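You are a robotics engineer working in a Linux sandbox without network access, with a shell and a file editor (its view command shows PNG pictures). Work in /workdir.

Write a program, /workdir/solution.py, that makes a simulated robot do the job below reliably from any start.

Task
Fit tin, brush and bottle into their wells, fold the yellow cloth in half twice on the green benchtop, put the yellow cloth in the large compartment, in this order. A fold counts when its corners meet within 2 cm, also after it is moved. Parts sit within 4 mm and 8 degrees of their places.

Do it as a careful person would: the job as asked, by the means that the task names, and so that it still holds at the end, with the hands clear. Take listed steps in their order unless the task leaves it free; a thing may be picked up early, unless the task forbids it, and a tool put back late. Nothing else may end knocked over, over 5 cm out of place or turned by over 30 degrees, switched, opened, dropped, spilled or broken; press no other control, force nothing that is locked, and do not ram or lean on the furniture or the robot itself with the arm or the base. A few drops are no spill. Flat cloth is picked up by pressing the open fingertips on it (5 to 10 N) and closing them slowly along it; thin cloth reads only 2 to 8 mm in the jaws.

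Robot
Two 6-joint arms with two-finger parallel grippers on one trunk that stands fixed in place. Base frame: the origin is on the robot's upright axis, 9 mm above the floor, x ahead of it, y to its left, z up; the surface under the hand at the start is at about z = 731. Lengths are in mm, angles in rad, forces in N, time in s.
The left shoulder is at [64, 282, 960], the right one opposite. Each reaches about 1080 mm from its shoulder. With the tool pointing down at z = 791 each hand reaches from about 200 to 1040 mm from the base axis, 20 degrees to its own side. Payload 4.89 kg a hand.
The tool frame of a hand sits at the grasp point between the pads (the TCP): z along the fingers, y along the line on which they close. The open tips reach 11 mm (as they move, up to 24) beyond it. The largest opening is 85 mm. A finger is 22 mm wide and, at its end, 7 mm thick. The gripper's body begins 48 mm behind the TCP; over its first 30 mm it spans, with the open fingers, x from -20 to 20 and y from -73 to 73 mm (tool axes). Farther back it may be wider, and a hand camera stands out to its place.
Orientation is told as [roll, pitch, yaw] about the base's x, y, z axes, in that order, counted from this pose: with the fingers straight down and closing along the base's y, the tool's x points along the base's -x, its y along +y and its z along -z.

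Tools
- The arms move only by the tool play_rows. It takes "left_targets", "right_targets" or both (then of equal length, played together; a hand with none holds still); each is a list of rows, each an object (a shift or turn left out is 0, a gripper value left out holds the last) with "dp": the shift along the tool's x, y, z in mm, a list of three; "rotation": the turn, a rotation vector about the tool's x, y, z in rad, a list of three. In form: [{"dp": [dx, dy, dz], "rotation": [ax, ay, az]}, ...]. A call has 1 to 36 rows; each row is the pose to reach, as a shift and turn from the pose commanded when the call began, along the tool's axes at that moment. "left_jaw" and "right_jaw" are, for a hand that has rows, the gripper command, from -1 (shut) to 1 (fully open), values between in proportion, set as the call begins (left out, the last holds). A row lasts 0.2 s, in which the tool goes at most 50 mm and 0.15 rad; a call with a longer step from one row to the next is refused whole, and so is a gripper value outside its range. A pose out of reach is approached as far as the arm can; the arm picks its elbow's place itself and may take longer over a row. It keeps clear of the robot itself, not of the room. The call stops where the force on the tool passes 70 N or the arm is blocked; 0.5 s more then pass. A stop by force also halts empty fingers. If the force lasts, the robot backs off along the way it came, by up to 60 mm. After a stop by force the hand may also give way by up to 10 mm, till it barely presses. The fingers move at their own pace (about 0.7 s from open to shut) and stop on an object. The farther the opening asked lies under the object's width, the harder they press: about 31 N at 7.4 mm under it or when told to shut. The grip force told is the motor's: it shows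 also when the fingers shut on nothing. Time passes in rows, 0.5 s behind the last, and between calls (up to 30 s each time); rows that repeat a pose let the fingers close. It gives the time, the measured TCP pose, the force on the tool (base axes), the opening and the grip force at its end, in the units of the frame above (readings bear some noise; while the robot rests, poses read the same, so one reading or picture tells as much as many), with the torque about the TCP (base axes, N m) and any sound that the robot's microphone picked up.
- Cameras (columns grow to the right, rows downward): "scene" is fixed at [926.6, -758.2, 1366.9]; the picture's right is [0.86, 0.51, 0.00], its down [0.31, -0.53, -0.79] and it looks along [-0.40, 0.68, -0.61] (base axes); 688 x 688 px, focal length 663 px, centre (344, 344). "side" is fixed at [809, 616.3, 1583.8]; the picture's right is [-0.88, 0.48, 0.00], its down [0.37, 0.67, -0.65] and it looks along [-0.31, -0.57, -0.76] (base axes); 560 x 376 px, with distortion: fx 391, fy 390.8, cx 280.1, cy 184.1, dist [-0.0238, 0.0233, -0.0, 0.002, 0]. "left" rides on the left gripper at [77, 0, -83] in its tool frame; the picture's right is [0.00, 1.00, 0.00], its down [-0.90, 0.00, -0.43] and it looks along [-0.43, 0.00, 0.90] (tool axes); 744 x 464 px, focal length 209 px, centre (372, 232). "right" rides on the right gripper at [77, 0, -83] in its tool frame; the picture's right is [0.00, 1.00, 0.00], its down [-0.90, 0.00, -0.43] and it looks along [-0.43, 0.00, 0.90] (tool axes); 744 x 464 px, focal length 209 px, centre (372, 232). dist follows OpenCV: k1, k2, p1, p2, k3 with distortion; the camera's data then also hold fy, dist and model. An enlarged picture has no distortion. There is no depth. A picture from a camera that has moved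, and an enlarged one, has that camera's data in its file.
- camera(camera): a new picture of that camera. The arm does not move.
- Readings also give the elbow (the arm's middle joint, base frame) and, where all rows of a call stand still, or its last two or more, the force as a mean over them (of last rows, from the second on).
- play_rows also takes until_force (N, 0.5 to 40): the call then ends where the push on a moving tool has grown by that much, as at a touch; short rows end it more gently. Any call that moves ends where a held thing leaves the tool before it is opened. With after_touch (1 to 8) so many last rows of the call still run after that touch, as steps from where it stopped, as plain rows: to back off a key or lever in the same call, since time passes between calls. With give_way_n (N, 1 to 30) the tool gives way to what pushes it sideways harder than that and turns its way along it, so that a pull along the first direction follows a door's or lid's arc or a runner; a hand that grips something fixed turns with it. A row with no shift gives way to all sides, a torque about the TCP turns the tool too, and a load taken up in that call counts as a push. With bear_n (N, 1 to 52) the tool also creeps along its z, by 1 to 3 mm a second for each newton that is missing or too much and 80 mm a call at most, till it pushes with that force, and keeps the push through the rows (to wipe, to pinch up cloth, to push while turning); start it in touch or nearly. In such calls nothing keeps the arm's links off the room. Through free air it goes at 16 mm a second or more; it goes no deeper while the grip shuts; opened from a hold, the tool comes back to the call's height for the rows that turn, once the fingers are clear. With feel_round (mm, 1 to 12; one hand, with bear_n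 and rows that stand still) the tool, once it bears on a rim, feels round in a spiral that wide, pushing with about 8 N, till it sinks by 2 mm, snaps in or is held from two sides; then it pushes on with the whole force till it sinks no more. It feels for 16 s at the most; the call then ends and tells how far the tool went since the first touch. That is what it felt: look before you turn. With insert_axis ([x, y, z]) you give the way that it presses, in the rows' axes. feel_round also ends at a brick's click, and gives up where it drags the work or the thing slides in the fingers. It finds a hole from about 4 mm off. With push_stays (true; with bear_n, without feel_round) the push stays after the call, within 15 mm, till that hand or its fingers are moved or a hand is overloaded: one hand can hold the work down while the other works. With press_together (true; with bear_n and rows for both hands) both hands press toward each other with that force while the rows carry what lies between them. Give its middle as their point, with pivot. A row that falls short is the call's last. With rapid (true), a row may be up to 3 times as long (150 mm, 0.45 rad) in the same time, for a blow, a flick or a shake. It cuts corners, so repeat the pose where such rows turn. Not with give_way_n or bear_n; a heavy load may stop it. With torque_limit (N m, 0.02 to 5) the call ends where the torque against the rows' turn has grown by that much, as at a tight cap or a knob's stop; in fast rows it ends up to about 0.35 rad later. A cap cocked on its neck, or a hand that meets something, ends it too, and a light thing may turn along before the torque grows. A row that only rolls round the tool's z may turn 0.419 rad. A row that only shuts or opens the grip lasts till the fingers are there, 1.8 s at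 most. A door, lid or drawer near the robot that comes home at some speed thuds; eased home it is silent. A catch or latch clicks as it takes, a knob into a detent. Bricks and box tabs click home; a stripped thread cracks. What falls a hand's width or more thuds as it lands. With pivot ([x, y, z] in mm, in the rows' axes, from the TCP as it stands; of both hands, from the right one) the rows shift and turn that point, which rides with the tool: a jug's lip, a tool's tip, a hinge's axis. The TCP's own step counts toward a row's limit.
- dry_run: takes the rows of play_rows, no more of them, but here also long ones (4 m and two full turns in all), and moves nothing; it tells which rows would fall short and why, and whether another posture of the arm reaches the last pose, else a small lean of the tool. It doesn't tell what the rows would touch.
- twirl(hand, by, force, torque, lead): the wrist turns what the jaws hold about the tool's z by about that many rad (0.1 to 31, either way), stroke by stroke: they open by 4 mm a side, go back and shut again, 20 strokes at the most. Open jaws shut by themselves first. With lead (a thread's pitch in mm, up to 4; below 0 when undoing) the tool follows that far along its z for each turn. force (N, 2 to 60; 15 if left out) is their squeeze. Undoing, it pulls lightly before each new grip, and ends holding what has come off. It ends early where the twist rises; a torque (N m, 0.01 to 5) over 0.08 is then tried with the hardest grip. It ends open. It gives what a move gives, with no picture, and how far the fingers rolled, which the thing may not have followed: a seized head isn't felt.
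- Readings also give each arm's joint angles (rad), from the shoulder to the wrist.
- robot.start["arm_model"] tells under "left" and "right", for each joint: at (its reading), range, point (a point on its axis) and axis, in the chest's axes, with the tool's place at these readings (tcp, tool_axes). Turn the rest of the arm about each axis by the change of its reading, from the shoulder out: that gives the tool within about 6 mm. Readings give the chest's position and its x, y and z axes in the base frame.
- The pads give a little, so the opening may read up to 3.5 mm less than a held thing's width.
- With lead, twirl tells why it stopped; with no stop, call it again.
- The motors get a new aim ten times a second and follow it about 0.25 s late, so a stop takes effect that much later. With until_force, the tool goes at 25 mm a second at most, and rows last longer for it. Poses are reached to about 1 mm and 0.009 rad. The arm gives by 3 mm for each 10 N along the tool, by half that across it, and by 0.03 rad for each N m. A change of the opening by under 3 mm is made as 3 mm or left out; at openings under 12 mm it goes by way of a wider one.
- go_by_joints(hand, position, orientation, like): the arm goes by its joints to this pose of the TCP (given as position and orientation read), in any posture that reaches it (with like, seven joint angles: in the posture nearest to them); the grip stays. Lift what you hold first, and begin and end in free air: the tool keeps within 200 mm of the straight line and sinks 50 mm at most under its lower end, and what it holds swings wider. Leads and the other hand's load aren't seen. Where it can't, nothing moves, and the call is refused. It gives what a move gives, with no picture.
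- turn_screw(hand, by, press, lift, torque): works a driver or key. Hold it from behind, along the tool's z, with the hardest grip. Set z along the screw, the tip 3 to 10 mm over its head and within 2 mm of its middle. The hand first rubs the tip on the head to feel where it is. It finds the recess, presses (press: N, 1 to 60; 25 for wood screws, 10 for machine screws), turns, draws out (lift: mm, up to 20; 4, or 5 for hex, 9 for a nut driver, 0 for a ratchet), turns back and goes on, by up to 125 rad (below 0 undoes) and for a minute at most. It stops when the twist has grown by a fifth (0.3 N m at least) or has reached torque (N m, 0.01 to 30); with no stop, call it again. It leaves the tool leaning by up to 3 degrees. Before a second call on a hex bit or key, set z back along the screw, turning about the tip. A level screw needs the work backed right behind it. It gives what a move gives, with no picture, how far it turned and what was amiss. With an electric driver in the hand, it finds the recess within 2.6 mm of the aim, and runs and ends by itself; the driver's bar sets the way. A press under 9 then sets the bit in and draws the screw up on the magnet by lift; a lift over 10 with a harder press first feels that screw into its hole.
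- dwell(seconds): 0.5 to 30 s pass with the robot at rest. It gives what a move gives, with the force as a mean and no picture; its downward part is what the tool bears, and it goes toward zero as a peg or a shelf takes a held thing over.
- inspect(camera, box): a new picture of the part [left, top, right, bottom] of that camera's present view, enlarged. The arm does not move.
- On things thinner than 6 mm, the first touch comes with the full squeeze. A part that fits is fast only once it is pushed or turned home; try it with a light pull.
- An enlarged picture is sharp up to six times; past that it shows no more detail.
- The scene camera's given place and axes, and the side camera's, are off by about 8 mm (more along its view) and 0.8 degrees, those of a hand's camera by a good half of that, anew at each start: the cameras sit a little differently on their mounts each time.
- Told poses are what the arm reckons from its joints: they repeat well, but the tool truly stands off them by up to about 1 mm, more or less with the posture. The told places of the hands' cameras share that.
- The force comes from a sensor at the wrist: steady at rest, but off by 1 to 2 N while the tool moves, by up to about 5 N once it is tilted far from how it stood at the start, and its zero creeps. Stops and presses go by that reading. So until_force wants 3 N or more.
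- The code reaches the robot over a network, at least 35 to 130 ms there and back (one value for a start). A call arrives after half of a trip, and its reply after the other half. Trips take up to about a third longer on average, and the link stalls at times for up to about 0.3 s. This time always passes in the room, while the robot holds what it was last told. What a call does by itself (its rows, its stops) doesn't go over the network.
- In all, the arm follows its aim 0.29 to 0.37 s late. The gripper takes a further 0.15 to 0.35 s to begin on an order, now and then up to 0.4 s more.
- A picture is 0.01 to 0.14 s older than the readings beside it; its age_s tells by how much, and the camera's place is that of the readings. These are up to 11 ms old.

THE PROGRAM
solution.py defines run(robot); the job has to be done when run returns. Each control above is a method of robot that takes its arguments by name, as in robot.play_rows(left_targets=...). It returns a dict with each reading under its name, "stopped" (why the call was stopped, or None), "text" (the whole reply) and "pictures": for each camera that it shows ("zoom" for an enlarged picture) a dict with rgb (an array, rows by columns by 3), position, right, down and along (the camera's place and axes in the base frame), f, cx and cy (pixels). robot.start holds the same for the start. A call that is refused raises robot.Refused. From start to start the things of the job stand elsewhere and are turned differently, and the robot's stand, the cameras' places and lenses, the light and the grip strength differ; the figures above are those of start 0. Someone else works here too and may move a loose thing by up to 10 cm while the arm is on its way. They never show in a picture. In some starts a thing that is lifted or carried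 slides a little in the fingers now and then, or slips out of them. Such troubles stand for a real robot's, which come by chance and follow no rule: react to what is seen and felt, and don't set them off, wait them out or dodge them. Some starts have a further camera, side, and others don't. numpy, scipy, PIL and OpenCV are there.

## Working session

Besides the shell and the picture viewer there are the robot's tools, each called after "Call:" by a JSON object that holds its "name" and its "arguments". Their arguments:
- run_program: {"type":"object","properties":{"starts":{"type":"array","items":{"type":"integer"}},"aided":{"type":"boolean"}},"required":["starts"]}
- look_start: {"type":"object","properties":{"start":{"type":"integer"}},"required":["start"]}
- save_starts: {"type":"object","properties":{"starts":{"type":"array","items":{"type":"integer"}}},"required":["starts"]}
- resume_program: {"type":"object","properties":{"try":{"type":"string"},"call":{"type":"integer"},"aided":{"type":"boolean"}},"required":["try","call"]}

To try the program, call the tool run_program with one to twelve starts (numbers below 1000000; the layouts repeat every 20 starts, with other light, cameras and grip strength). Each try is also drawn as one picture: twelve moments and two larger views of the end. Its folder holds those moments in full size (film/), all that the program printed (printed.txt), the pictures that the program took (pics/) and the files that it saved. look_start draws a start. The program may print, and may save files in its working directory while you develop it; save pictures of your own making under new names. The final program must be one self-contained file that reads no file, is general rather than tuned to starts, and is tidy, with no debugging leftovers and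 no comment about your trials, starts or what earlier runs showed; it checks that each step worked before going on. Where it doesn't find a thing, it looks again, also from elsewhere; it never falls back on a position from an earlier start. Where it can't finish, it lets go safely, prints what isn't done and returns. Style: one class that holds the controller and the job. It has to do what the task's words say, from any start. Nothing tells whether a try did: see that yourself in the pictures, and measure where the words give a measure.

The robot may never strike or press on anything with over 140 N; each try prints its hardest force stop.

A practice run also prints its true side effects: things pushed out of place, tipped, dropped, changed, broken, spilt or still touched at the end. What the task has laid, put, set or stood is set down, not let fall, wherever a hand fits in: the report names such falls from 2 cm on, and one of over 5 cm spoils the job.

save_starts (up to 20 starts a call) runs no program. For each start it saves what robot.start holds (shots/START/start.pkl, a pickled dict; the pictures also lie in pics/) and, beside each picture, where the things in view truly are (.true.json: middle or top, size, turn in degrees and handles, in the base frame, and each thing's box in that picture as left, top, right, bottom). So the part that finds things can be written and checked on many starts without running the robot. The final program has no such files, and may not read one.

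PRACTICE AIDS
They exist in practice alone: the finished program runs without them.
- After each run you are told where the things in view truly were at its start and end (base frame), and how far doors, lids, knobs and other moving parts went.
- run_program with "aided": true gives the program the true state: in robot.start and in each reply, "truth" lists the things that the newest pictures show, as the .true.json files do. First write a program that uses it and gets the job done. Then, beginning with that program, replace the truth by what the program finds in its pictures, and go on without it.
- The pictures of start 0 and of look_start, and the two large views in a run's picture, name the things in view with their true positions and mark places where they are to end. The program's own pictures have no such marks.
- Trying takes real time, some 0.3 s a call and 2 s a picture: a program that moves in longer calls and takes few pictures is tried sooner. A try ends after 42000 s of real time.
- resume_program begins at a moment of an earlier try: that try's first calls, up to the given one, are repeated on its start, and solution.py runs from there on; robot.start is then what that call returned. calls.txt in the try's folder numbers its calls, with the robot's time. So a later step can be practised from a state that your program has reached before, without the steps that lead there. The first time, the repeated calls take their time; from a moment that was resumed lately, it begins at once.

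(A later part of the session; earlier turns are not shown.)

```bash
cd /workdir && wc -l src/* && cat src/00_head.py src/10_motion.py src/20_camera.py
```

```text
  172 src/00_head.py
  148 src/10_motion.py
  146 src/20_camera.py
  134 src/30_survey.py
  305 src/40_parts.py
  292 src/50_spread.py
  184 src/60_fold.py
   50 src/90_job.py
 1431 total
"""Packs a boot-care box: tin, brush and bottle go into their wells, then the yellow cloth is
spread, folded in half twice and laid into the large compartment.

Lengths are in mm, angles in rad. A hand's pose is [x, y, z, yaw, lean_x, lean_y]: the fingers
point down, leaning toward the horizontal vector `lean` by its length. A place on the bench is
[x, y, angle].
"""
import cv2
import numpy as np
from scipy import ndimage
from scipy.optimize import least_squares
from scipy.spatial.transform import Rotation

HANDS = ("left", "right")
SIDE = {"left": 1.0, "right": -1.0}
OTHER = {"left": "right", "right": "left"}
OPEN = 85.0
BENCH_AREA = ((700.0, 0.0), (450.0, 900.0))  # middle and half size of the area in which things are looked for

# The box, measured from the middle of its insert: first toward the insert's outer long side,
# then along the insert toward the tin's well.
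INSERT_HALF = (40.0, 103.0)
INSERT_HEIGHT, FLOOR_HEIGHT = 28.0, 4.0
BOX_MIDDLE, BOX_HALF = (-103.0, 0.0), (146.0, 106.0)
COMPARTMENT_MIDDLE, COMPARTMENT_HALF = (-143.0, 0.0), 102.0
WELL_DEPTH = 10.0

# half: half length and half width of the outline seen from above, which lies at `outline_z`;
# width: across the jaws; tips: height of the fingertips over the part's foot while it is held.
PARTS = {
    "tin": dict(half=(28.0, 28.0), outline_z=23.5, height=25.0, width=56.0, tips=13.5,
                well=68.0, well_half=(29.0, 29.0)),
    "brush": dict(half=(40.0, 17.0), outline_z=24.0, height=28.0, width=34.0, tips=13.0,
                  well=-12.0, well_half=(18.0, 41.0)),
    "bottle": dict(half=(10.0, 10.0), outline_z=64.0, height=66.0, width=30.0, tips=18.0,
                   well=-81.0, well_half=(16.0, 16.0)),
}
FALLEN = {"brush": dict(outline_z=32.0, height=34.0, width=80.0, tips=6.0),
          "bottle": dict(outline_z=22.0, height=30.0, width=30.0, tips=6.0)}
CARRYING_HEIGHT = 18.0

HEAP_HEIGHT = 85.0
CLOTH_SIDE = 305.0
LAYING_LEAN = 0.7
PINCH_GAP, PINCH_DEPTH = 44.0, 32.0
MOST_SHORTFALL = 13.5  # how far a layer may end from the rim near corners that are to meet

# The cloth's corners are counted near right, far right, far left, near left. Pairs hold a value for
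# each of the two carried corners. insets: how far along its hem it is pinched; tilts: the pinch's
# tilt; thinnest: the least opening at which all its layers are held; splays: leans that may keep
# the hands apart; stretch: how far each hand draws the hem taut; beyond, low: the fingertips' last
# place; widest: the folded cloth's width beyond which a layer must overhang another.
FOLDS = (dict(carried=[2, 1], targets=[3, 0], open_corners=[3, 0], insets=(14.0, 14.0), tilts=(0.03, 0.03),
              thinnest=(1.0, 1.0), splays=(0.0,), stretch=3.0, beyond=1.0, low=11.0, widest=159.5),
         dict(carried=[1, 0], targets=[2, 3], open_corners=[3], insets=(25.0, 15.0), tilts=(0.03, 0.06),
              thinnest=(1.0, 2.55), splays=(0.3, 0.4, 0.5, 0.6), stretch=1.5, beyond=2.0, low=16.0, widest=165.0))

# The fingertips' way around the crease, ahead and up, in lengths of the flap.
FOLDING_ARC = ((-0.94, 0.2), (-0.4, 0.74), (0.0, 0.98), (0.45, 0.8), (0.8, 0.41), (0.93, 0.21), (1.0, 0.0))

# The closed corner's way around the compartment's middle: ahead, aside, height and turn. The cloth
# trails along the near wall and is then swung square.
STOWING_WAY = ((-45, 230, 55, -1.5), (-48, 120, 62, -1.5), (-45, -68, 62, -1.4), (10, -72, 50, -1.0),
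               (56, -62, 30, -0.75), (70, -70, 14, -0.75))


def vec(*values):
    return np.array(values, float)


def norm(v):
    return np.linalg.norm(v, axis=-1)


def unit(v):
    return np.asarray(v, float) / np.maximum(norm(v), 1e-9)[..., None]


def heading(angle):
    return vec(np.cos(angle), np.sin(angle))


def bearing(v):
    return np.arctan2(v[1], v[0])


def wrap(angle, period=2 * np.pi):
    return (angle + period / 2) % period - period / 2


def turned(points, angle):
    return np.asarray(points, float) @ np.array([heading(angle), heading(angle + np.pi / 2)])


def placed(points, place):
    return turned(points, place[2]) + place[:2]


def rectangle(half):
    return np.array([(-1, -1), (1, -1), (1, 1), (-1, 1)]) * np.asarray(half, float)


def pose(xy, z, yaw=0.0, lean=(0.0, 0.0)):
    return vec(xy[0], xy[1], z, yaw, lean[0], lean[1])


def at_height(q, z):
    return pose(q, z, q[3], q[4:])


def drawn_back(q, distance):
    """The pose moved against the direction in which its fingers point."""
    return q - np.append(distance * tool_axes(q)[:, 2], np.zeros(3))


def tool_axes(q):
    turn = Rotation.from_rotvec([q[5], -q[4], 0]) * Rotation.from_rotvec([0, 0, q[3]])
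    return turn.as_matrix() @ np.diag([-1.0, 1.0, -1.0])


def tip_length(opening):
    """How far the fingertips reach beyond the grasp point at this opening."""
    return np.interp(opening, [0, 20, 40, 60, 85], [23.8, 24.1, 22.3, 18.8, 10.8])


def contour(points):
    return np.ascontiguousarray(points, np.float32)


def extent(points):
    """The middle, the short side and the long side of the smallest rectangle around the points."""
    corners = np.float64(cv2.boxPoints(cv2.minAreaRect(contour(points))))
    return corners.mean(axis=0), *sorted((corners[1] - corners[0], corners[2] - corners[1]), key=norm)


def area_around(points, margin):
    return (points.max(axis=0) + points.min(axis=0)) / 2, np.ptp(points, axis=0) / 2 + margin


def resampled(polygon, step):
    """Evenly spaced points along a closed polygon, counter-clockwise."""
    if cv2.contourArea(contour(polygon), oriented=True) < 0:
        polygon = polygon[::-1]
    ring = np.vstack([polygon, polygon[:1]])
    along = np.append(0, np.cumsum(norm(np.diff(ring, axis=0))))
    marks = np.arange(0, along[-1] - step / 2, step)
    return np.column_stack([np.interp(marks, along, coordinate) for coordinate in ring.T])


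def depth_inside(polygon, point):
    """Distance of a point from a polygon's rim, negative outside."""
    return cv2.pointPolygonTest(contour(polygon), (float(point[0]), float(point[1])), True)


class BootCareJob:
    """The controller and the job. A step that cannot be finished raises RuntimeError."""

    def __init__(self, robot):
        self.robot = robot
        self.reading = robot.start
        self.asked = dict.fromkeys(HANDS, OPEN)
        self.mount = {hand: np.zeros(6) for hand in HANDS}
        self.bench_z = 740.0
        self.bench = None
        self.box = None
        self.places = {}
        self.seated = []
        self.heap = None
        self.stage = None
        self.let_go_at = [vec(0, 0)]
        self.stowed = False

    # ------------------------------------------------------------------ arms

    def where(self, hand):
        """The measured pose; its yaw is counted along the wrist's own range of turn."""
        turn = Rotation.from_euler("xyz", self.reading[hand + "_orientation"]).as_matrix()
        lean = unit(-turn[:2, 2]) * np.arccos(np.clip(turn[2, 2], -1, 1))
        ahead = Rotation.from_rotvec([-lean[1], lean[0], 0]).apply(turn[:, 0])
        joints = self.reading[hand + "_joint angles"]
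        rough = SIDE[hand] * (joints[6] - joints[0])
        position = self.reading[hand + "_position"]
        return pose(position, position[2], rough + wrap(bearing(ahead) - rough), lean)

    def opening(self, hand):
        return self.reading[hand + "_width"]

    def arm_base(self, hand):
        return vec(*self.robot.start["arm_model"][hand]["point"][0][:2])

    def arm_bearing(self, hand, xy):
        """The direction in which the arm stretches when its wrist stands over xy."""
        away = xy[:2] - self.arm_base(hand)
        return bearing(away) + SIDE[hand] * np.arcsin(134 / max(norm(away), 135))

    def spare_reach(self, hand, q):
        """How much farther the arm could stretch or fold at this pose."""
        along = tool_axes(q)[:, 2]
        wrist = q[:3] - 242 * along
        angle = self.arm_bearing(hand, wrist)
        wrist = wrist - 100 * unit(np.cross([*heading(angle + np.pi / 2), 0], -along))
        out = (wrist[:2] - self.arm_base(hand)) @ heading(angle)
        stretch = np.hypot(out, wrist[2] - 960)
        return min(805 - stretch, stretch - 220, out - 80)

    def handier(self, xy):
        return max(HANDS, key=lambda hand: self.spare_reach(hand, self.tip_pose(xy, 0, 0)))

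    def easy_yaw(self, hand, xy, yaw, period=np.pi):
        """Of the yaws that equal `yaw` up to `period`, the one that twists the wrist least."""
        straight = self.arm_bearing(hand, xy)
        return straight + wrap(yaw - straight, period)

    def rows_for(self, hand, path):
        start, rows, turn = self.where(hand), [], np.zeros(3)
        axes = tool_axes(start)
        for q in path:
            short = Rotation.from_matrix(axes.T @ tool_axes(q)).as_rotvec()
            turn = min(short, short - 2 * np.pi * unit(short), key=lambda way: norm(way - turn))
            rows.append(dict(dp=(axes.T @ (q[:3] - start[:3])).tolist(), rotation=turn.tolist()))
        return rows

    def play(self, paths, jaws=None, **options):
        """Plays lists of poses, one pose a row; tells whether all of them ran."""
        self.asked.update(jaws or {})
        for first in range(0, max(map(len, paths.values())), 36):
            call = {hand + "_targets": self.rows_for(hand, path[first:first + 36]) for hand, path in paths.items()}
            for hand, opening in (jaws or {}).items():
                call[hand + "_jaw"] = float(np.clip(2 * opening / OPEN - 1, -1, 1))
            self.reading = self.robot.play_rows(**call, **options)
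            if self.reading["stopped"]:
                return False
        return True

    def paths_through(self, goals, step, turn_step=0.13):
        """For each hand the poses, at most `step` apart, that lead through its goals in step with the other."""
        ways = np.array([np.vstack([self.where(hand), goal]) for hand, goal in goals.items()]).swapaxes(0, 1)
        rows = []
        for start, end in zip(ways, ways[1:]):
            change = end - start
            turn = abs(change[:, 3]) + norm(change[:, 4:])
            count = int(np.ceil(max(norm(change[:, :3]).max() / step, turn.max() / turn_step, 1)))
            rows += [start + change * (i + 1) / count for i in range(count)]
        return {hand: [row[i] for row in rows] for i, hand in enumerate(goals)}

    def move(self, goals, step=40.0, jaws=None, rest=0, **options):
        paths = self.paths_through(goals, step)
        return self.play({hand: path + path[-1:] * rest for hand, path in paths.items()}, jaws, **options)

    def can_move(self, goals):
        """Whether the arms get through these poses without meeting a limit or each other."""
        paths = self.paths_through(goals, 120, 0.4)
        reply = self.robot.dry_run(**{hand + "_targets": self.rows_for(hand, path[:36]) for hand, path in paths.items()})
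        return "fall short" not in reply["text"]

    def fingertips(self, hand):
        return drawn_back(self.where(hand), -tip_length(0))[:3] - [0, 0, self.bench_z]

    def tip_pose(self, xy, height, yaw, lean=(0.0, 0.0)):
        """The pose at which the shut fingertips are at xy, `height` over the bench."""
        return drawn_back(pose(xy, self.bench_z + height, yaw, lean), tip_length(0))

    def reaching(self, hand, xy, height, yaw, lean=(0.0, 0.0), across=None):
        """A tip pose that leans as far as the arm needs to get there, if given only along `across`."""
        outward = unit(xy - self.arm_base(hand))
        if across is not None:
            outward = across * np.sign(across @ outward)
        straight = self.arm_bearing(hand, xy)
        yaw = straight + np.clip(yaw - straight, -2.8, 2.8)
        for more in np.arange(0, 1.0 if across is None else 0.35, 0.02):
            q = self.tip_pose(xy, height, yaw, lean + more * outward)
            if self.spare_reach(hand, q) > 15:
                break
        return q

    def settle(self, hand, goal):
        """Goes to a pose and corrects what is left of the error."""
        for _ in range(3):
            free = self.move({hand: goal}, step=20, rest=1, until_force=8)
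            error = self.where(hand) - goal
            if not free or (norm(error[:2]) < 0.35 and abs(error[3:]).max() < 0.007):
                break

    def grip(self, jaws, rows=5, **options):
        return self.play({hand: [self.where(hand)] * rows for hand in jaws}, jaws, **options)

    def touch_down(self, hand, lowest, force=4.0, step=4.0):
        """Lowers the hand until it touches something; tells whether it did."""
        return not self.move({hand: at_height(self.where(hand), lowest)}, step, until_force=force)

    def rise(self, hand, height, step=40.0):
        here = self.where(hand)
        if here[2] < self.bench_z + height - 3:
            return self.move({hand: at_height(here, self.bench_z + height)}, step)
        return True

    def rest_pose(self, hand):
        outward = SIDE[hand] * 0.7
        xy = self.arm_base(hand) + 450 * heading(outward)
        return pose(xy, self.bench_z + 280, self.arm_bearing(hand, xy))

    def way_to(self, hand, goal):
        """Poses that lead an empty hand to a goal over everything that stands on the bench."""
        here, safe = self.where(hand), self.bench_z + 130
        if norm(goal[:2] - here[:2]) < 12:
            return [here, here, goal]
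        return [at_height(here, max(here[2], safe)), at_height(goal, max(goal[2], safe)), goal]

    def withdraw(self, *hands):
        ways = {hand: self.way_to(hand, self.rest_pose(hand)) for hand in hands
                if norm((self.where(hand) - self.rest_pose(hand))[:3]) > 30}
        if ways:
            self.move(ways, step=48)

    def travel(self, hand, goal, opening=None, rest=0):
        """Takes an empty hand to a pose, once the other arm has withdrawn to its side."""
        self.withdraw(OTHER[hand])
        jaws = None if opening is None else {hand: opening}
        return self.move({hand: self.way_to(hand, goal)}, step=48, jaws=jaws, rest=rest)

    # --------------------------------------------------------------- cameras

    @staticmethod
    def remounted(view, mount):
        """The view with its camera shifted and turned by `mount`, in the camera's own axes."""
        return dict(view, position=view["position"] + view["axes"] @ mount[:3],
                    axes=view["axes"] @ Rotation.from_rotvec(mount[3:]).as_matrix())

    def calibrated(self, view):
        return self.remounted(dict(view, **view["told"]), self.mount[view["hand"]])

    @staticmethod
    def project(view, xy, z):
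        points = np.concatenate([xy, np.broadcast_to(z, xy.shape[:-1])[..., None]], -1)
        seen = (points - view["position"]) @ view["axes"]
        return view["centre"] + view["f"] * seen[..., :2] / np.maximum(seen[..., 2:], 1.0)

    @staticmethod
    def on_plane(view, pixels, z):
        rays = (pixels - view["centre"]) / view["f"] @ view["axes"][:, :2].T + view["axes"][:, 2]
        drop = np.asarray(z - view["position"][2])[..., None]
        return view["position"][:2] + rays[..., :2] * drop / rays[..., 2:]

    @staticmethod
    def balanced(rgb):
        """The picture scaled so that the bench, its greenest large area, reads (1, 1, 1)."""
        image = cv2.GaussianBlur(np.float32(rgb), (0, 0), 0.7) + 6
        colours = cv2.resize(image, None, fx=0.2, fy=0.2, interpolation=cv2.INTER_AREA).reshape(-1, 3)
        colours = colours[colours[:, 1] > 0.45 * np.percentile(colours[:, 1], 85)]
        tint = np.log(colours[:, ::2] / colours[:, 1:2])
        bench = tint[:, 0] <= np.percentile(tint[:, 0], 15)
        for _ in range(3):
            distance = norm(tint - np.median(tint[bench], axis=0))
            bench = distance <= max(0.05, np.percentile(distance, 2))
        return image / np.median(colours[bench], axis=0)

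    def look(self, hand, area=None, z=None):
        """A picture from a hand's camera, enlarged to the points `area` at height z if given."""
        if area is None:
            picture = self.robot.camera(camera=hand)["pictures"][hand]
        else:
            whole, here = self.robot.start["pictures"][hand], self.where(hand)
            size = vec(*whole["rgb"].shape[1::-1])
            axes = tool_axes(here)
            camera = dict(position=here[:3] + axes @ vec(77, 0, -83), f=whole["f"], centre=size / 2,
                          axes=axes @ np.array([[0, -0.902, -0.432], [1, 0, 0], [0, -0.432, 0.902]]))
            pixels = self.project(self.remounted(camera, self.mount[hand]), area, z)
            low = np.clip(pixels.min(axis=0) - 3, 0, size - 40)
            high = np.clip(pixels.max(axis=0) + 3, low + 40, size)
            picture = self.robot.inspect(camera=hand, box=[int(v) for v in (*low, *high)])["pictures"]["zoom"]
        told = dict(position=vec(*picture["position"]),
                    axes=np.array([picture["right"], picture["down"], picture["along"]], float).T)
        return self.calibrated(dict(hand=hand, told=told, f=picture["f"], image=self.balanced(picture["rgb"]),
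                                    centre=vec(picture["cx"], picture["cy"]) - 0.5))

    def vantage(self, hand, xy, height, yaw=None, spare=25.0):
        """A pose whose camera looks at xy from `height` over the bench, or from as near as it gets."""
        yaw = self.arm_bearing(hand, xy) if yaw is None else yaw
        ahead, homeward = heading(yaw), unit(self.arm_base(hand) + vec(450, 0) - xy)
        for shortfall in np.arange(0, 900, 10):
            eye = xy + shortfall * homeward
            q = pose(eye, self.bench_z + height, yaw, ahead * 0.9 * np.arctan2((xy - eye) @ ahead, height))
            q[:3] -= tool_axes(q) @ vec(77, 0, -83)
            if self.spare_reach(hand, q) > spare:
                break
        return q

    def plan_view(self, view, middle, half, z, cell):
        """The picture laid onto a level plane: its colours, and the point that each cell stands for."""
        xs, ys = (np.arange(m - h, m + h + cell / 2, cell) for m, h in zip(middle, np.broadcast_to(half, 2)))
        points = np.dstack(np.meshgrid(xs, ys, indexing="ij"))
        pixels = np.float32(self.project(view, points, z))
        blur = 0.4 * cell * view["f"] / norm(view["position"] - [*middle, z])
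        image = cv2.GaussianBlur(view["image"], (0, 0), blur) if blur > 0.6 else view["image"]
        colours = cv2.remap(image, pixels[..., 0], pixels[..., 1], cv2.INTER_LINEAR, borderValue=(0.01,) * 3)
        return colours, points

    @staticmethod
    def region(polygon, points):
        """The mask of a plan view's cells that lie within a polygon."""
        cells = (polygon - points[0, 0]) / (points[1, 1] - points[0, 0])
        return cv2.fillPoly(np.zeros(points.shape[:2], np.uint8), [np.int32(np.round(cells[:, ::-1]))], 1) > 0

    @staticmethod
    def tints(colours):
        """Masks for the bench's green and for the colours of the things on it."""
        red, green, blue = np.moveaxis(np.log(colours), -1, 0)
        a, b = red - green, blue - green
        hue = np.degrees(np.arctan2(b - 0.12, a - 0.16))
        lit = colours.max(axis=-1) > 0.25
        warm = lit & (a - b > 0.2) & (a > 0.1)
        return dict(bench=(abs(a) < 0.075) & (abs(b) < 0.12) & (green > -0.9), warm=warm,
                    red=warm & (hue > -36) & (a > 0.33), blue=lit & (b - a > 0.33),
                    dark=colours.max(axis=-1) < 0.62, redness=a, yellowness=-b)

    @staticmethod
    def blobs(mask, points, least):
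        """The outlines of a mask's patches of at least `least` square mm, largest first."""
        contours = cv2.findContours(np.uint8(mask), cv2.RETR_EXTERNAL, cv2.CHAIN_APPROX_NONE)[0]
        outlines = [np.float32(points[c[:, 0, 1], c[:, 0, 0]]) for c in contours]
        return sorted((o for o in outlines if cv2.contourArea(o) >= least), key=cv2.contourArea, reverse=True)

    @staticmethod
    def outline(half, middle=(0.0, 0.0), inward=False):
        """Points and normals [x, y, nx, ny] along a circle, or a rectangle if the halves differ."""
        if half[0] == half[1]:
            normals = np.array([heading(a) for a in np.linspace(0, 2 * np.pi, 40, endpoint=False)])
            points = normals * half[0]
        else:
            corners = rectangle(half)
            sides = np.roll(corners, -1, axis=0) - corners
            shares = np.linspace(0.2, 0.8, 14) if min(half) < 30 else np.linspace(0.05, 0.95, 24)
            points = (corners[:, None] + sides[:, None] * shares[:, None]).reshape(-1, 2)
            normals = np.repeat(unit(turned(sides, -np.pi / 2)), len(shares), axis=0)
        return np.hstack([points + middle, -normals if inward else normals])

    def find_edges(self, view, image, outline, place, z, span):
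        """The pixels where `image` falls most steeply along the normals of a placed outline."""
        points, normals = placed(outline[:, :2], place), turned(outline[:, 2:], place[2])
        steps = np.linspace(-span, span, 61)
        pixels = self.project(view, points[:, None] + steps[:, None] * normals[:, None], np.reshape(z, (-1, 1)))
        profile = ndimage.map_coordinates(image, [pixels[..., 1], pixels[..., 0]], order=1, mode="nearest")
        fall = -ndimage.gaussian_filter1d(profile, 2.0, axis=1, order=1, mode="nearest")
        near_peak = abs(np.arange(len(steps)) - fall.argmax(axis=1)[:, None]) <= 9
        weight = np.maximum(fall - 0.6 * fall.max(axis=1, keepdims=True), 0) * near_peak + 1e-9
        offsets = weight @ steps / weight.sum(axis=1)
        return self.project(view, points + offsets[:, None] * normals, z)

    def edge_errors(self, view, edges, outline, place, z):
        gaps = self.on_plane(view, edges, z) - placed(outline[:, :2], place)
        return (gaps * turned(outline[:, 2:], place[2])).sum(axis=1)

    def fit_outline(self, view, image, outline, place, z, spans):
        """Fits a level outline to a picture's edges. Gives its place, the height that its size
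        speaks for, the edges, and the share of them that lie on it."""
        guess = vec(*place, z)
        for span in spans:
            edges = self.find_edges(view, image, outline, guess[:3], guess[3], span)
            start = guess

            def errors(x):
                return np.append(self.edge_errors(view, edges, outline, x[:3], x[3]), 0.01 * (x - start))

            guess = least_squares(errors, start, loss="cauchy", f_scale=span / 6, x_scale=[1, 1, 0.02, 3]).x
        return guess[:3], guess[3], edges, np.mean(abs(errors(guess)[:-4]) < 0.6)
```

```bash
cd /workdir && cat src/30_survey.py src/40_parts.py
```

```text
    # ---------------------------------------------------- bench and box

    def survey(self):
        """Finds the bench, its height and the box, and calibrates both hand cameras on the box."""
        lookouts = {hand: pose((500, SIDE[hand] * 260), self.bench_z + 330, 0.0, (0.15, 0)) for hand in HANDS}
        self.move(lookouts, jaws={hand: OPEN for hand in HANDS}, rest=1)
        views = [self.look(hand) for hand in HANDS]
        self.map_bench(views)
        self.feel_bench(views)
        self.map_bench(views)
        self.box = self.search("the box", self.spot_box, views, "right")
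        self.travel("right", self.vantage("right", self.box[:2], 330), OPEN, rest=1)
        self.box = self.search("the box", self.spot_box, [self.look("right")], "right")
        for hand in ("right", "left"):
            if not any(self.calibrate(hand) for _ in range(3)):
                raise RuntimeError(f"the {hand} camera could not be calibrated")
        self.map_bench([self.calibrated(view) for view in views])
        self.take_stock()

    def bare_bench(self, views):
        plans = [self.plan_view(view, (750, 0), (550, 1000), self.bench_z, 4.0) for view in views]
        bare = np.any([self.tints(colours)["bench"] for colours, _ in plans], axis=0)
        return ndimage.binary_opening(bare, iterations=2), plans[0][1]

    def map_bench(self, views):
        patches = self.blobs(*self.bare_bench(views), least=150000)
        if not patches:
            raise RuntimeError("the green benchtop was not found")
        self.bench = cv2.convexHull(patches[0])[:, 0]

    def feel_bench(self, views):
        """Finds the bench's height by touching it in its widest bare area."""
        bare, points = self.bare_bench(views)
        room = ndimage.distance_transform_edt(bare) * (norm(points - self.arm_base("right")) < 820)
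        spot = points[np.unravel_index(room.argmax(), room.shape)]
        self.travel("right", pose(spot, self.bench_z + 100, self.arm_bearing("right", spot)), opening=0)
        if not self.touch_down("right", self.bench_z - 20, step=5):
            raise RuntimeError("the benchtop was not felt")
        self.bench_z = self.where("right")[2] - tip_length(self.opening("right"))
        self.rise("right", 130)

    def search(self, name, spot, views=(), first="left"):
        """What `spot` finds in the given views or, failing that, in new ones from all over the bench."""
        for view in views:
            found = spot(view)
            if found is not None:
                return found
        for x, y, yaw in ((560, 200, 0), (760, 200, 0), (560, 480, 0), (420, 150, 0), (700, 0, 1.2), (700, 400, -1.2)):
            for hand in (first, OTHER[first]):
                self.travel(hand, self.vantage(hand, vec(x, SIDE[hand] * y), 400, yaw), OPEN, rest=1)
                found = spot(self.look(hand))
                if found is not None:
                    return found
        raise RuntimeError(f"{name} was not found")

    def spot_box(self, view):
        """The rough place of the insert: a pale warm rectangle with the dark compartment beside it."""
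        z = self.bench_z + INSERT_HEIGHT
        colours, points = self.plan_view(view, *BENCH_AREA, z, 2.0)
        tints = self.tints(colours)
        for patch in self.blobs(tints["warm"] & ~tints["dark"], points, least=7000):
            middle, short, long = extent(patch)
            if not (62 < norm(short) < 105 and 175 < norm(long) < 240):
                continue
            for angle in (bearing(short), bearing(-short)):
                place = vec(*middle, angle)
                floor = self.plan_view(view, placed((-120, 0), place), 40, z, 4.0)[0]
                if self.tints(floor)["dark"].mean() > 0.6 and not self.tints(floor)["bench"].mean() > 0.2:
                    return place
        return None

    def insert_outline(self):
        wells = [self.outline(part["well_half"], (0, part["well"]), inward=True)
                 for name, part in PARTS.items() if name not in self.seated]
        return np.vstack([self.outline(INSERT_HALF)] + wells)

    def look_at_insert(self, hand):
        return self.look(hand, self.insert_top(25), self.bench_z + INSERT_HEIGHT)

    def fit_insert(self, view, rough):
        image, z = view["image"][..., 0], self.bench_z + INSERT_HEIGHT
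        starts = [self.fit_outline(view, image, self.outline(INSERT_HALF), rough, z, (14, 6))[:2],
                  self.fit_outline(view, image, self.insert_outline(), rough, z, (7,))[:2]]
        return max((self.fit_outline(view, image, self.insert_outline(), *start, (3, 2)) for start in starts),
                   key=lambda fit: fit[3])

    def calibrate(self, hand):
        """Finds how the camera sits on the hand from views of the insert with the wrist turned."""
        views = []
        for twist, height in ((-1.5, 290), (0.0, 330), (1.5, 290), (0.0, 190)):
            yaw = self.arm_bearing(hand, self.box) + twist
            near = hand == "right"
            self.travel(hand, self.vantage(hand, self.box[:2], height + (0 if near else 70), yaw,
                                           spare=25 if near else 70), OPEN, rest=2)
            views.append(self.look_at_insert(hand))
        z, outline = self.bench_z + INSERT_HEIGHT, self.insert_outline()
        start = guess = np.append(np.zeros(6), self.box)
        box_trust = vec(0.01, 0.01, 1.0) if hand == "right" else vec(3.0, 3.0, 300.0)
        trust = np.concatenate([[0.6] * 3, [300.0] * 3, box_trust])
        for _ in range(2):
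            edges = [self.fit_insert(self.calibrated(view), guess[6:])[2] for view in views]

            def errors(x):
                return np.concatenate([self.edge_errors(self.remounted(dict(view, **view["told"]), x[:6]),
                                                        found, outline, x[6:], z)
                                       for view, found in zip(views, edges)])

            def weighed(x):
                misses = errors(x)
                return np.append(misses / np.sqrt(np.hypot(1, misses / 0.4)), trust * (x - start) * 0.3)

            guess = least_squares(weighed, guess, x_scale=[1, 1, 1, 0.005, 0.005, 0.005, 1, 1, 0.01]).x
            self.mount[hand] = guess[:6]
        if np.median(abs(errors(guess)).reshape(len(views), -1), axis=1).max() > 0.8:
            self.mount[hand] = np.zeros(6)
            self.box = self.search("the box", self.spot_box, [self.look(hand)], "right")
            return False
        if hand == "right":
            self.box = guess[6:]
        return True

    def measure_box(self):
        """Measures the box afresh from above its insert."""
        for _ in range(4):
            yaw = self.easy_yaw("right", self.box, self.box[2])
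            self.travel("right", self.vantage("right", self.box[:2], 240, yaw), OPEN, rest=2)
            view = self.look_at_insert("right")
            place, z, _, share = self.fit_insert(view, self.box)
            if share > 0.5 and abs(z - self.bench_z - INSERT_HEIGHT) < 4:
                self.box = place
                return
            self.box = self.search("the box", self.spot_box, [self.look("right")], "right")
        raise RuntimeError("the box could not be measured")


    # ------------------------------------------------------- finding the parts

    def box_outline(self, margin=0.0):
        return placed(rectangle(np.add(BOX_HALF, margin)) + BOX_MIDDLE, self.box)

    def insert_top(self, margin=0.0):
        return placed(rectangle(np.add(INSERT_HALF, margin)), self.box)

    def well(self, name):
        return vec(*placed((0, PARTS[name]["well"]), self.box), self.box[2] + np.pi / 2)

    def ground(self, xy):
        """The height of the insert, the compartment's floor or the bench, whichever lies at xy."""
        if depth_inside(self.insert_top(3), xy) > 0:
            return INSERT_HEIGHT
        return FLOOR_HEIGHT if depth_inside(self.box_outline(), xy) > 0 else 0.0

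    def cloth_patches(self, colours, points, share):
        """The outlines of the large patches on the bench that are at least `share` as yellow as the yellowest."""
        tints = self.tints(colours)
        warm = tints["warm"] & ~tints["red"] & self.region(self.bench, points) & ~self.region(self.insert_top(2), points)
        levels = np.sort(tints["yellowness"][warm & ~tints["dark"]])[::-1]
        count = int(5000 / (points[1, 0, 0] - points[0, 0, 0]) ** 2)
        if len(levels) <= count:
            return []
        yellow = warm & (tints["yellowness"] > share * max(levels[count], 0.42))
        return self.blobs(ndimage.binary_opening(yellow), points, least=5000)

    def part_mask(self, name, colours, points):
        """The cells of a part's colour. The brush's wood is warm like cloth and insert, but redder."""
        tints = self.tints(colours)
        if name != "brush":
            return tints["red" if name == "tin" else "blue"]
        wood, insert = tints["warm"] & ~tints["red"], self.region(self.insert_top(8), points)
        wood &= ~insert | (tints["redness"] > np.percentile(np.append(tints["redness"][wood & insert], 1), 40) + 0.06)
        for patch in self.cloth_patches(colours, points, 0.72):
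            wood &= ~ndimage.binary_dilation(self.region(patch, points), iterations=2)
        return wood

    def spot_part(self, name, view, near=None):
        """The rough place of a part in a view, by its colour and shape. It has to stand free and show
        clearly, unless it is looked for `near` the place where it should be."""
        part, cell = PARTS[name], 2.0
        middle, half, foot, best = (*BENCH_AREA, 0, 0.58) if near is None else (near[:2], 150, self.ground(near), 0.3)
        colours, points = self.plan_view(view, middle, half, self.bench_z + foot + part["outline_z"], cell)
        mask, on_bench = self.part_mask(name, colours, points), self.region(self.bench, points)
        if near is None and name == "brush":
            patches = ndimage.label(self.tints(colours)["warm"] & on_bench)[0]
            mask &= np.bincount(patches.ravel())[patches] * cell ** 2 < 7000
        allowed = ndimage.binary_erosion(on_bench, iterations=10)
        allowed &= ~self.tints(self.plan_view(view, middle, half, self.bench_z + foot, cell)[0])["bench"]
        offsets, found = np.dstack(np.mgrid[-28:29, -28:29]) * cell, None
        for angle in np.arange(0, np.pi, np.pi / 18) if name == "brush" else (0.0,):
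            beyond = (abs(turned(offsets, -angle)) - part["half"]).max(axis=-1) if name == "brush" \
                else norm(offsets) - part["half"][0]
            inner, ring = beyond < -1, (beyond > 3) & (beyond < 12)
            score = cv2.filter2D(np.float32(mask), -1, inner / inner.sum() - 0.9 * ring / ring.sum()) * allowed
            if score.max() > best:
                best, found = score.max(), vec(*points[np.unravel_index(score.argmax(), score.shape)], angle)
        return found

    def note_parts(self, view):
        for name in PARTS:
            found = None if name in self.seated else self.spot_part(name, view)
            if found is not None:
                self.places[name] = found

    def take_stock(self):
        """Notes from above where the loose parts and the crumpled cloth lie."""
        self.travel("left", self.vantage("left", vec(520, 130), 450), OPEN, rest=1)
        view = self.look("left")
        self.note_parts(view)
        self.heap = self.search("the cloth", self.spot_cloth, [view])[::4]

    def obstacles(self, but):
        """Points [x, y, height] along the rims of everything on the bench but one part."""
        rims = [(resampled(self.box_outline(), 8), INSERT_HEIGHT), (resampled(self.insert_top(), 8), INSERT_HEIGHT),
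                (self.heap, HEAP_HEIGHT)]
        for name, part in PARTS.items():
            shape = self.outline((max(part["half"][0], part["width"] / 2), part["width"] / 2))[:, :2]
            if name in self.seated:
                rims.append((placed(shape, self.well(name)), INSERT_HEIGHT - WELL_DEPTH + part["height"]))
            elif name != but and name in self.places:
                rims.append((placed(shape, self.places[name]), part["height"]))
        return np.vstack([np.column_stack([points, np.full(len(points), height)]) for points, height in rims])

    def finger_room(self, name, xy, yaw):
        """The least gap between the open hand, about to take a part, and the things around it."""
        things = self.obstacles(name)
        over_tips = things[:, 2] - self.ground(xy) - PARTS[name]["tips"]
        hand_half = np.column_stack([np.full(len(things), 14.0),
                                     PARTS[name]["width"] / 2 + np.interp(over_tips, [15, 60], [18, 42])])
        beyond = abs(turned(things[:, :2] - xy, -yaw)) - hand_half
        return beyond.max(axis=1)[over_tips > -3].min(initial=35.0)

    def grasp_yaw(self, hand, name, place):
        if name == "brush":
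            return self.easy_yaw(hand, place, place[2])
        straight = self.arm_bearing(hand, place)
        return straight + max(np.arange(-1.5, 1.6, 0.15),
                              key=lambda twist: self.finger_room(name, place[:2], straight + twist) - 3 * abs(twist))

    def look_at_part(self, hand, name, place):
        return self.look(hand, rectangle((65, 65)) + place[:2], self.bench_z + self.ground(place) + PARTS[name]["outline_z"])

    def locate(self, name):
        """Brings the camera of a hand that can take a part straight over it. Gives that hand."""
        for _ in range(8):
            if name not in self.places:
                self.places[name] = self.search("the " + name, lambda view: self.spot_part(name, view))
            rough = self.places[name]
            hand = "right" if self.spare_reach("right", pose(rough, self.bench_z + 135)) > 25 else self.handier(rough)
            self.travel(hand, self.vantage(hand, rough[:2], 215 + self.ground(rough), self.grasp_yaw(hand, name, rough), 5),
                        OPEN, rest=2)
            view = self.look(hand)
            self.note_parts(view)
            self.places[name] = self.spot_part(name, view, rough)
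            if self.places[name] is None:
                del self.places[name]
            elif norm((self.places[name] - rough)[:2]) < 12:
                return hand
        raise RuntimeError(f"the {name} could not be located")

    def fit_part(self, name, view, rough, foot):
        """The exact place of a part that stands upright at the height `foot`, or None if it does not."""
        part, image = PARTS[name], view["image"]
        shade = image[..., 2] - image[..., 0] if name == "bottle" else image[..., 0] - image[..., 1]
        expected = self.bench_z + foot + part["outline_z"]
        place, z, _, share = self.fit_outline(view, shade, self.outline(part["half"]), rough, expected, (8, 4, 2))
        return place if share > 0.6 and abs(z - expected) < 6 else None

    def lying_place(self, name, view, rough):
        """For a bottle or brush that has fallen over, where to grip it and the direction of its foot; else None."""
        colours, points = self.plan_view(view, rough[:2], 60, self.bench_z + self.ground(rough) + 22, 1.0)
        patches = self.blobs(self.part_mask(name, colours, points), points, least=120)
        if name == "bottle" and len(patches) > 1:
            label, cap = (extent(patch)[0] for patch in patches[:2])
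            return vec(*(label + 0.25 * (cap - label)), bearing(label - cap))
        if name == "brush" and patches:
            wood, across, along = extent(patches[0])
            if norm(across) < 22 and norm(along) > 70:
                foot = min((unit(across), -unit(across)),
                           key=lambda way: colours[norm(points - wood - 13 * way) < 5].mean())
                return vec(*wood, bearing(foot))
        return None

    # ------------------------------------------------------- fitting the parts

    def holds(self, hand, width):
        return abs(self.opening(hand) - width + 1) < 3.5

    def take(self, hand, name, view, grasp, shape):
        """Grips a part at the place `grasp`, unless a last look shows that it no longer lies as it did in
        `view`. Tells whether it is held."""
        ground, width = self.bench_z + self.ground(grasp), shape["width"]
        opening = min(width + 16, OPEN)
        over = pose(grasp, ground + shape["height"] + 14 + tip_length(opening), grasp[2])
        self.move({hand: [at_height(over, self.where(hand)[2]), over]}, jaws={hand: opening})
        self.settle(hand, over)
        was, now = (self.part_mask(name, *self.plan_view(seen, grasp[:2], 45, ground + shape["outline_z"], 1.0))
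                    for seen in (view, self.look(hand)))
        unmoved = (was & now).sum() > 0.55 * was.sum()
        if unmoved and not self.touch_down(hand, ground + shape["tips"] + tip_length(width), force=6):
            self.grip({hand: 0}, rows=6)
            if self.holds(hand, width):
                return True
        self.let_go(hand, width)
        return False

    def let_go(self, hand, width):
        self.grip({hand: min(max(width, self.opening(hand)) + 10, OPEN)})
        self.move({hand: drawn_back(self.where(hand), 60)}, step=20)

    def clear_height(self, name, start, end):
        """How high a carried part's foot has to be on the way from start to end."""
        things = self.obstacles(name)
        share = np.clip((things[:, :2] - start) @ (end - start) / max(norm(end - start) ** 2, 1), 0, 1)
        distance = norm(things[:, :2] - start - share[:, None] * (end - start))
        below = np.interp(distance, [60, 61, 110, 111], [0, 45, 70, 500])
        return max((things[:, 2] - below).max(), 0) + CARRYING_HEIGHT

    def lowest_way(self, hand, name, goal):
        """The poses that carry a part to over `goal` as near the bench as the things on it allow."""
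        start = self.where(hand)
        routes = [[start, goal]]
        for share in (0.0, 0.3, 0.6, 0.85, 1.0):
            for aside in (-180, -110, 110, 180):
                via = start + (goal - start) * share
                via[:2] += aside * turned(unit((goal - start)[:2]), np.pi / 2)
                if depth_inside(self.bench, via) > 70 and self.spare_reach(hand, via) > 30:
                    routes.append([start, via, goal])

        def lifted(route):
            stops = np.vstack([route[0]] + [np.linspace(a, b, int(norm((b - a)[:2]) / 30) + 2)[1:]
                                            for a, b in zip(route, route[1:])])
            legs = [self.clear_height(name, a[:2], b[:2]) for a, b in zip(stops, stops[1:])]
            stops[:, 2] = goal[2] + np.maximum(legs[:1] + legs, legs + legs[-1:])
            return stops

        return min(map(lifted, routes), key=lambda way: np.sum((way[:, 2] - goal[2] + 10) ** 2))

    def carry(self, hand, name, goal):
        """Carries a part to over `goal`, a pose at which its foot would stand on the bench. Before it is
        raised over anything, the hand feels whether it has slid down. Tells whether it got there."""
        way, width = self.lowest_way(hand, name, goal), self.opening(hand) + 1
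        low = way[:, 2] < goal[2] + CARRYING_HEIGHT + 1
        for i, leg in enumerate(np.split(way, np.flatnonzero(low[:-1] & ~low[1:]) + 1)):
            if i and self.touch_down(hand, goal[2] + 5):
                return False
            if not (self.move({hand: leg}, step=30, until_force=8) and self.holds(hand, width)):
                return False
        return True

    def bare_spot(self, name, near, hands, room):
        """The spot nearest to `near` that these hands reach and that has `room` around it."""
        things = self.obstacles(name)[:, :2]

        def merit(xy):
            reach = min(self.spare_reach(hand, pose(xy, self.bench_z + 135)) for hand in hands)
            free = min(norm(things - xy).min(), depth_inside(self.bench, xy), -depth_inside(self.box_outline(), xy))
            return min(reach, free, room) - 0.02 * norm(xy - near[:2])

        return max((vec(x, y) for x in range(360, 900, 25) for y in range(-600, 400, 25)), key=merit)

    def set_aside(self, hand, name, standing):
        """Sets a held part on a bare spot that the right hand reaches. At the height `standing` of the
        hand, its foot is level with the bench."""
        here, width = self.where(hand), PARTS[name]["width"]
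        spot = self.bare_spot(name, here, {hand, "right"}, 110)
        yaw = self.easy_yaw(hand, spot, self.arm_bearing("right", spot)) if name == "brush" else here[3]
        self.carry(hand, name, pose(spot, standing, yaw))
        if self.holds(hand, width):
            self.touch_down(hand, standing - 4)

    def stand_up(self, hand, name, view, lying):
        """Takes a fallen part to a bare spot and turns it upright there."""
        width, straight = FALLEN[name]["width"], self.arm_bearing(hand, lying)
        grasp = vec(*lying[:2], straight + np.clip(wrap(lying[2] - straight), -2.9, 2.9))
        if not self.take(hand, name, view, grasp, FALLEN[name]):
            return
        spot = self.bare_spot(name, lying, [hand], 160)
        straight = self.arm_bearing(hand, spot)
        yaw = straight + np.copysign(2.2, self.where(hand)[3] - straight)

        def leaning(height, lean):
            return drawn_back(pose(spot, self.bench_z + height, yaw, lean * heading(yaw)), tip_length(width) - 9)

        if self.carry(hand, name, leaning(15, 0)):
            self.touch_down(hand, leaning(12, 0)[2])
            self.grip({hand: min(width + 8, OPEN)})
            self.move({hand: leaning(17, 0.5)}, until_force=15)
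            self.grip({hand: 0})
            if self.move({hand: [leaning(40, 0.5), leaning(52, 0.5 - np.pi / 2)]}, until_force=15):
                self.touch_down(hand, self.bench_z + 15)
        self.places[name] = vec(*self.fingertips(hand)[:2], yaw)
        self.let_go(hand, width)

    def lower_into_well(self, name, standing):
        """Brings the part in the right hand to its well and lowers it in; failing that, sets it down again."""
        width, well = PARTS[name]["width"], self.well(name)
        goal = pose(well, standing, self.easy_yaw("right", well, well[2]))
        floor = standing + INSERT_HEIGHT - WELL_DEPTH
        if self.carry("right", name, goal):
            self.settle("right", at_height(goal, floor + WELL_DEPTH + 12))
            self.touch_down("right", floor - 4, step=2.5)
            if self.where("right")[2] > floor + 3 and self.holds("right", width):
                self.grip({"right": 0}, bear_n=8, feel_round=5)
            if self.where("right")[2] < floor + 6:
                return
        if self.holds("right", width) and depth_inside(self.box_outline(45), self.where("right")) > 0:
            self.set_aside("right", name, max(standing, self.where("right")[2] - INSERT_HEIGHT))
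        elif self.holds("right", width):
            self.touch_down("right", standing - 4)

    def sits_in_well(self, name):
        well, foot = self.well(name), INSERT_HEIGHT - WELL_DEPTH
        self.travel("right", self.vantage("right", well[:2], 215 + foot, self.easy_yaw("right", well, well[2])), OPEN, rest=2)
        place = self.fit_part(name, self.look_at_part("right", name, well), well, foot)
        return place is not None and norm((place - well)[:2]) < 2.5

    def fit_into_well(self, name):
        part = PARTS[name]
        for _ in range(10):
            self.measure_box()
            if name in self.places and norm((self.places[name] - self.well(name))[:2]) < 25 and self.sits_in_well(name):
                self.seated.append(name)
                return
            hand = self.locate(name)
            rough = self.places[name]
            view, foot = self.look_at_part(hand, name, rough), self.ground(rough)
            lying, exact = self.lying_place(name, view, rough), self.fit_part(name, view, rough, foot)
            place = rough if exact is None else exact
            if lying is not None:
                self.stand_up(hand, name, view, lying)
            elif self.take(hand, name, view, vec(*place[:2], self.grasp_yaw(hand, name, place)),
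                           dict(part, tips=5.0) if exact is None and foot == INSERT_HEIGHT else part):
                standing = self.where(hand)[2] - foot
                if hand == "right" and (exact is not None or foot == 0):
                    self.lower_into_well(name, standing)
                else:
                    self.set_aside(hand, name, standing + (WELL_DEPTH if exact is None else 0))
                self.places[name] = self.where(hand)[[0, 1, 3]]
                self.let_go(hand, part["width"])
        raise RuntimeError(f"the {name} would not go into its well")
```

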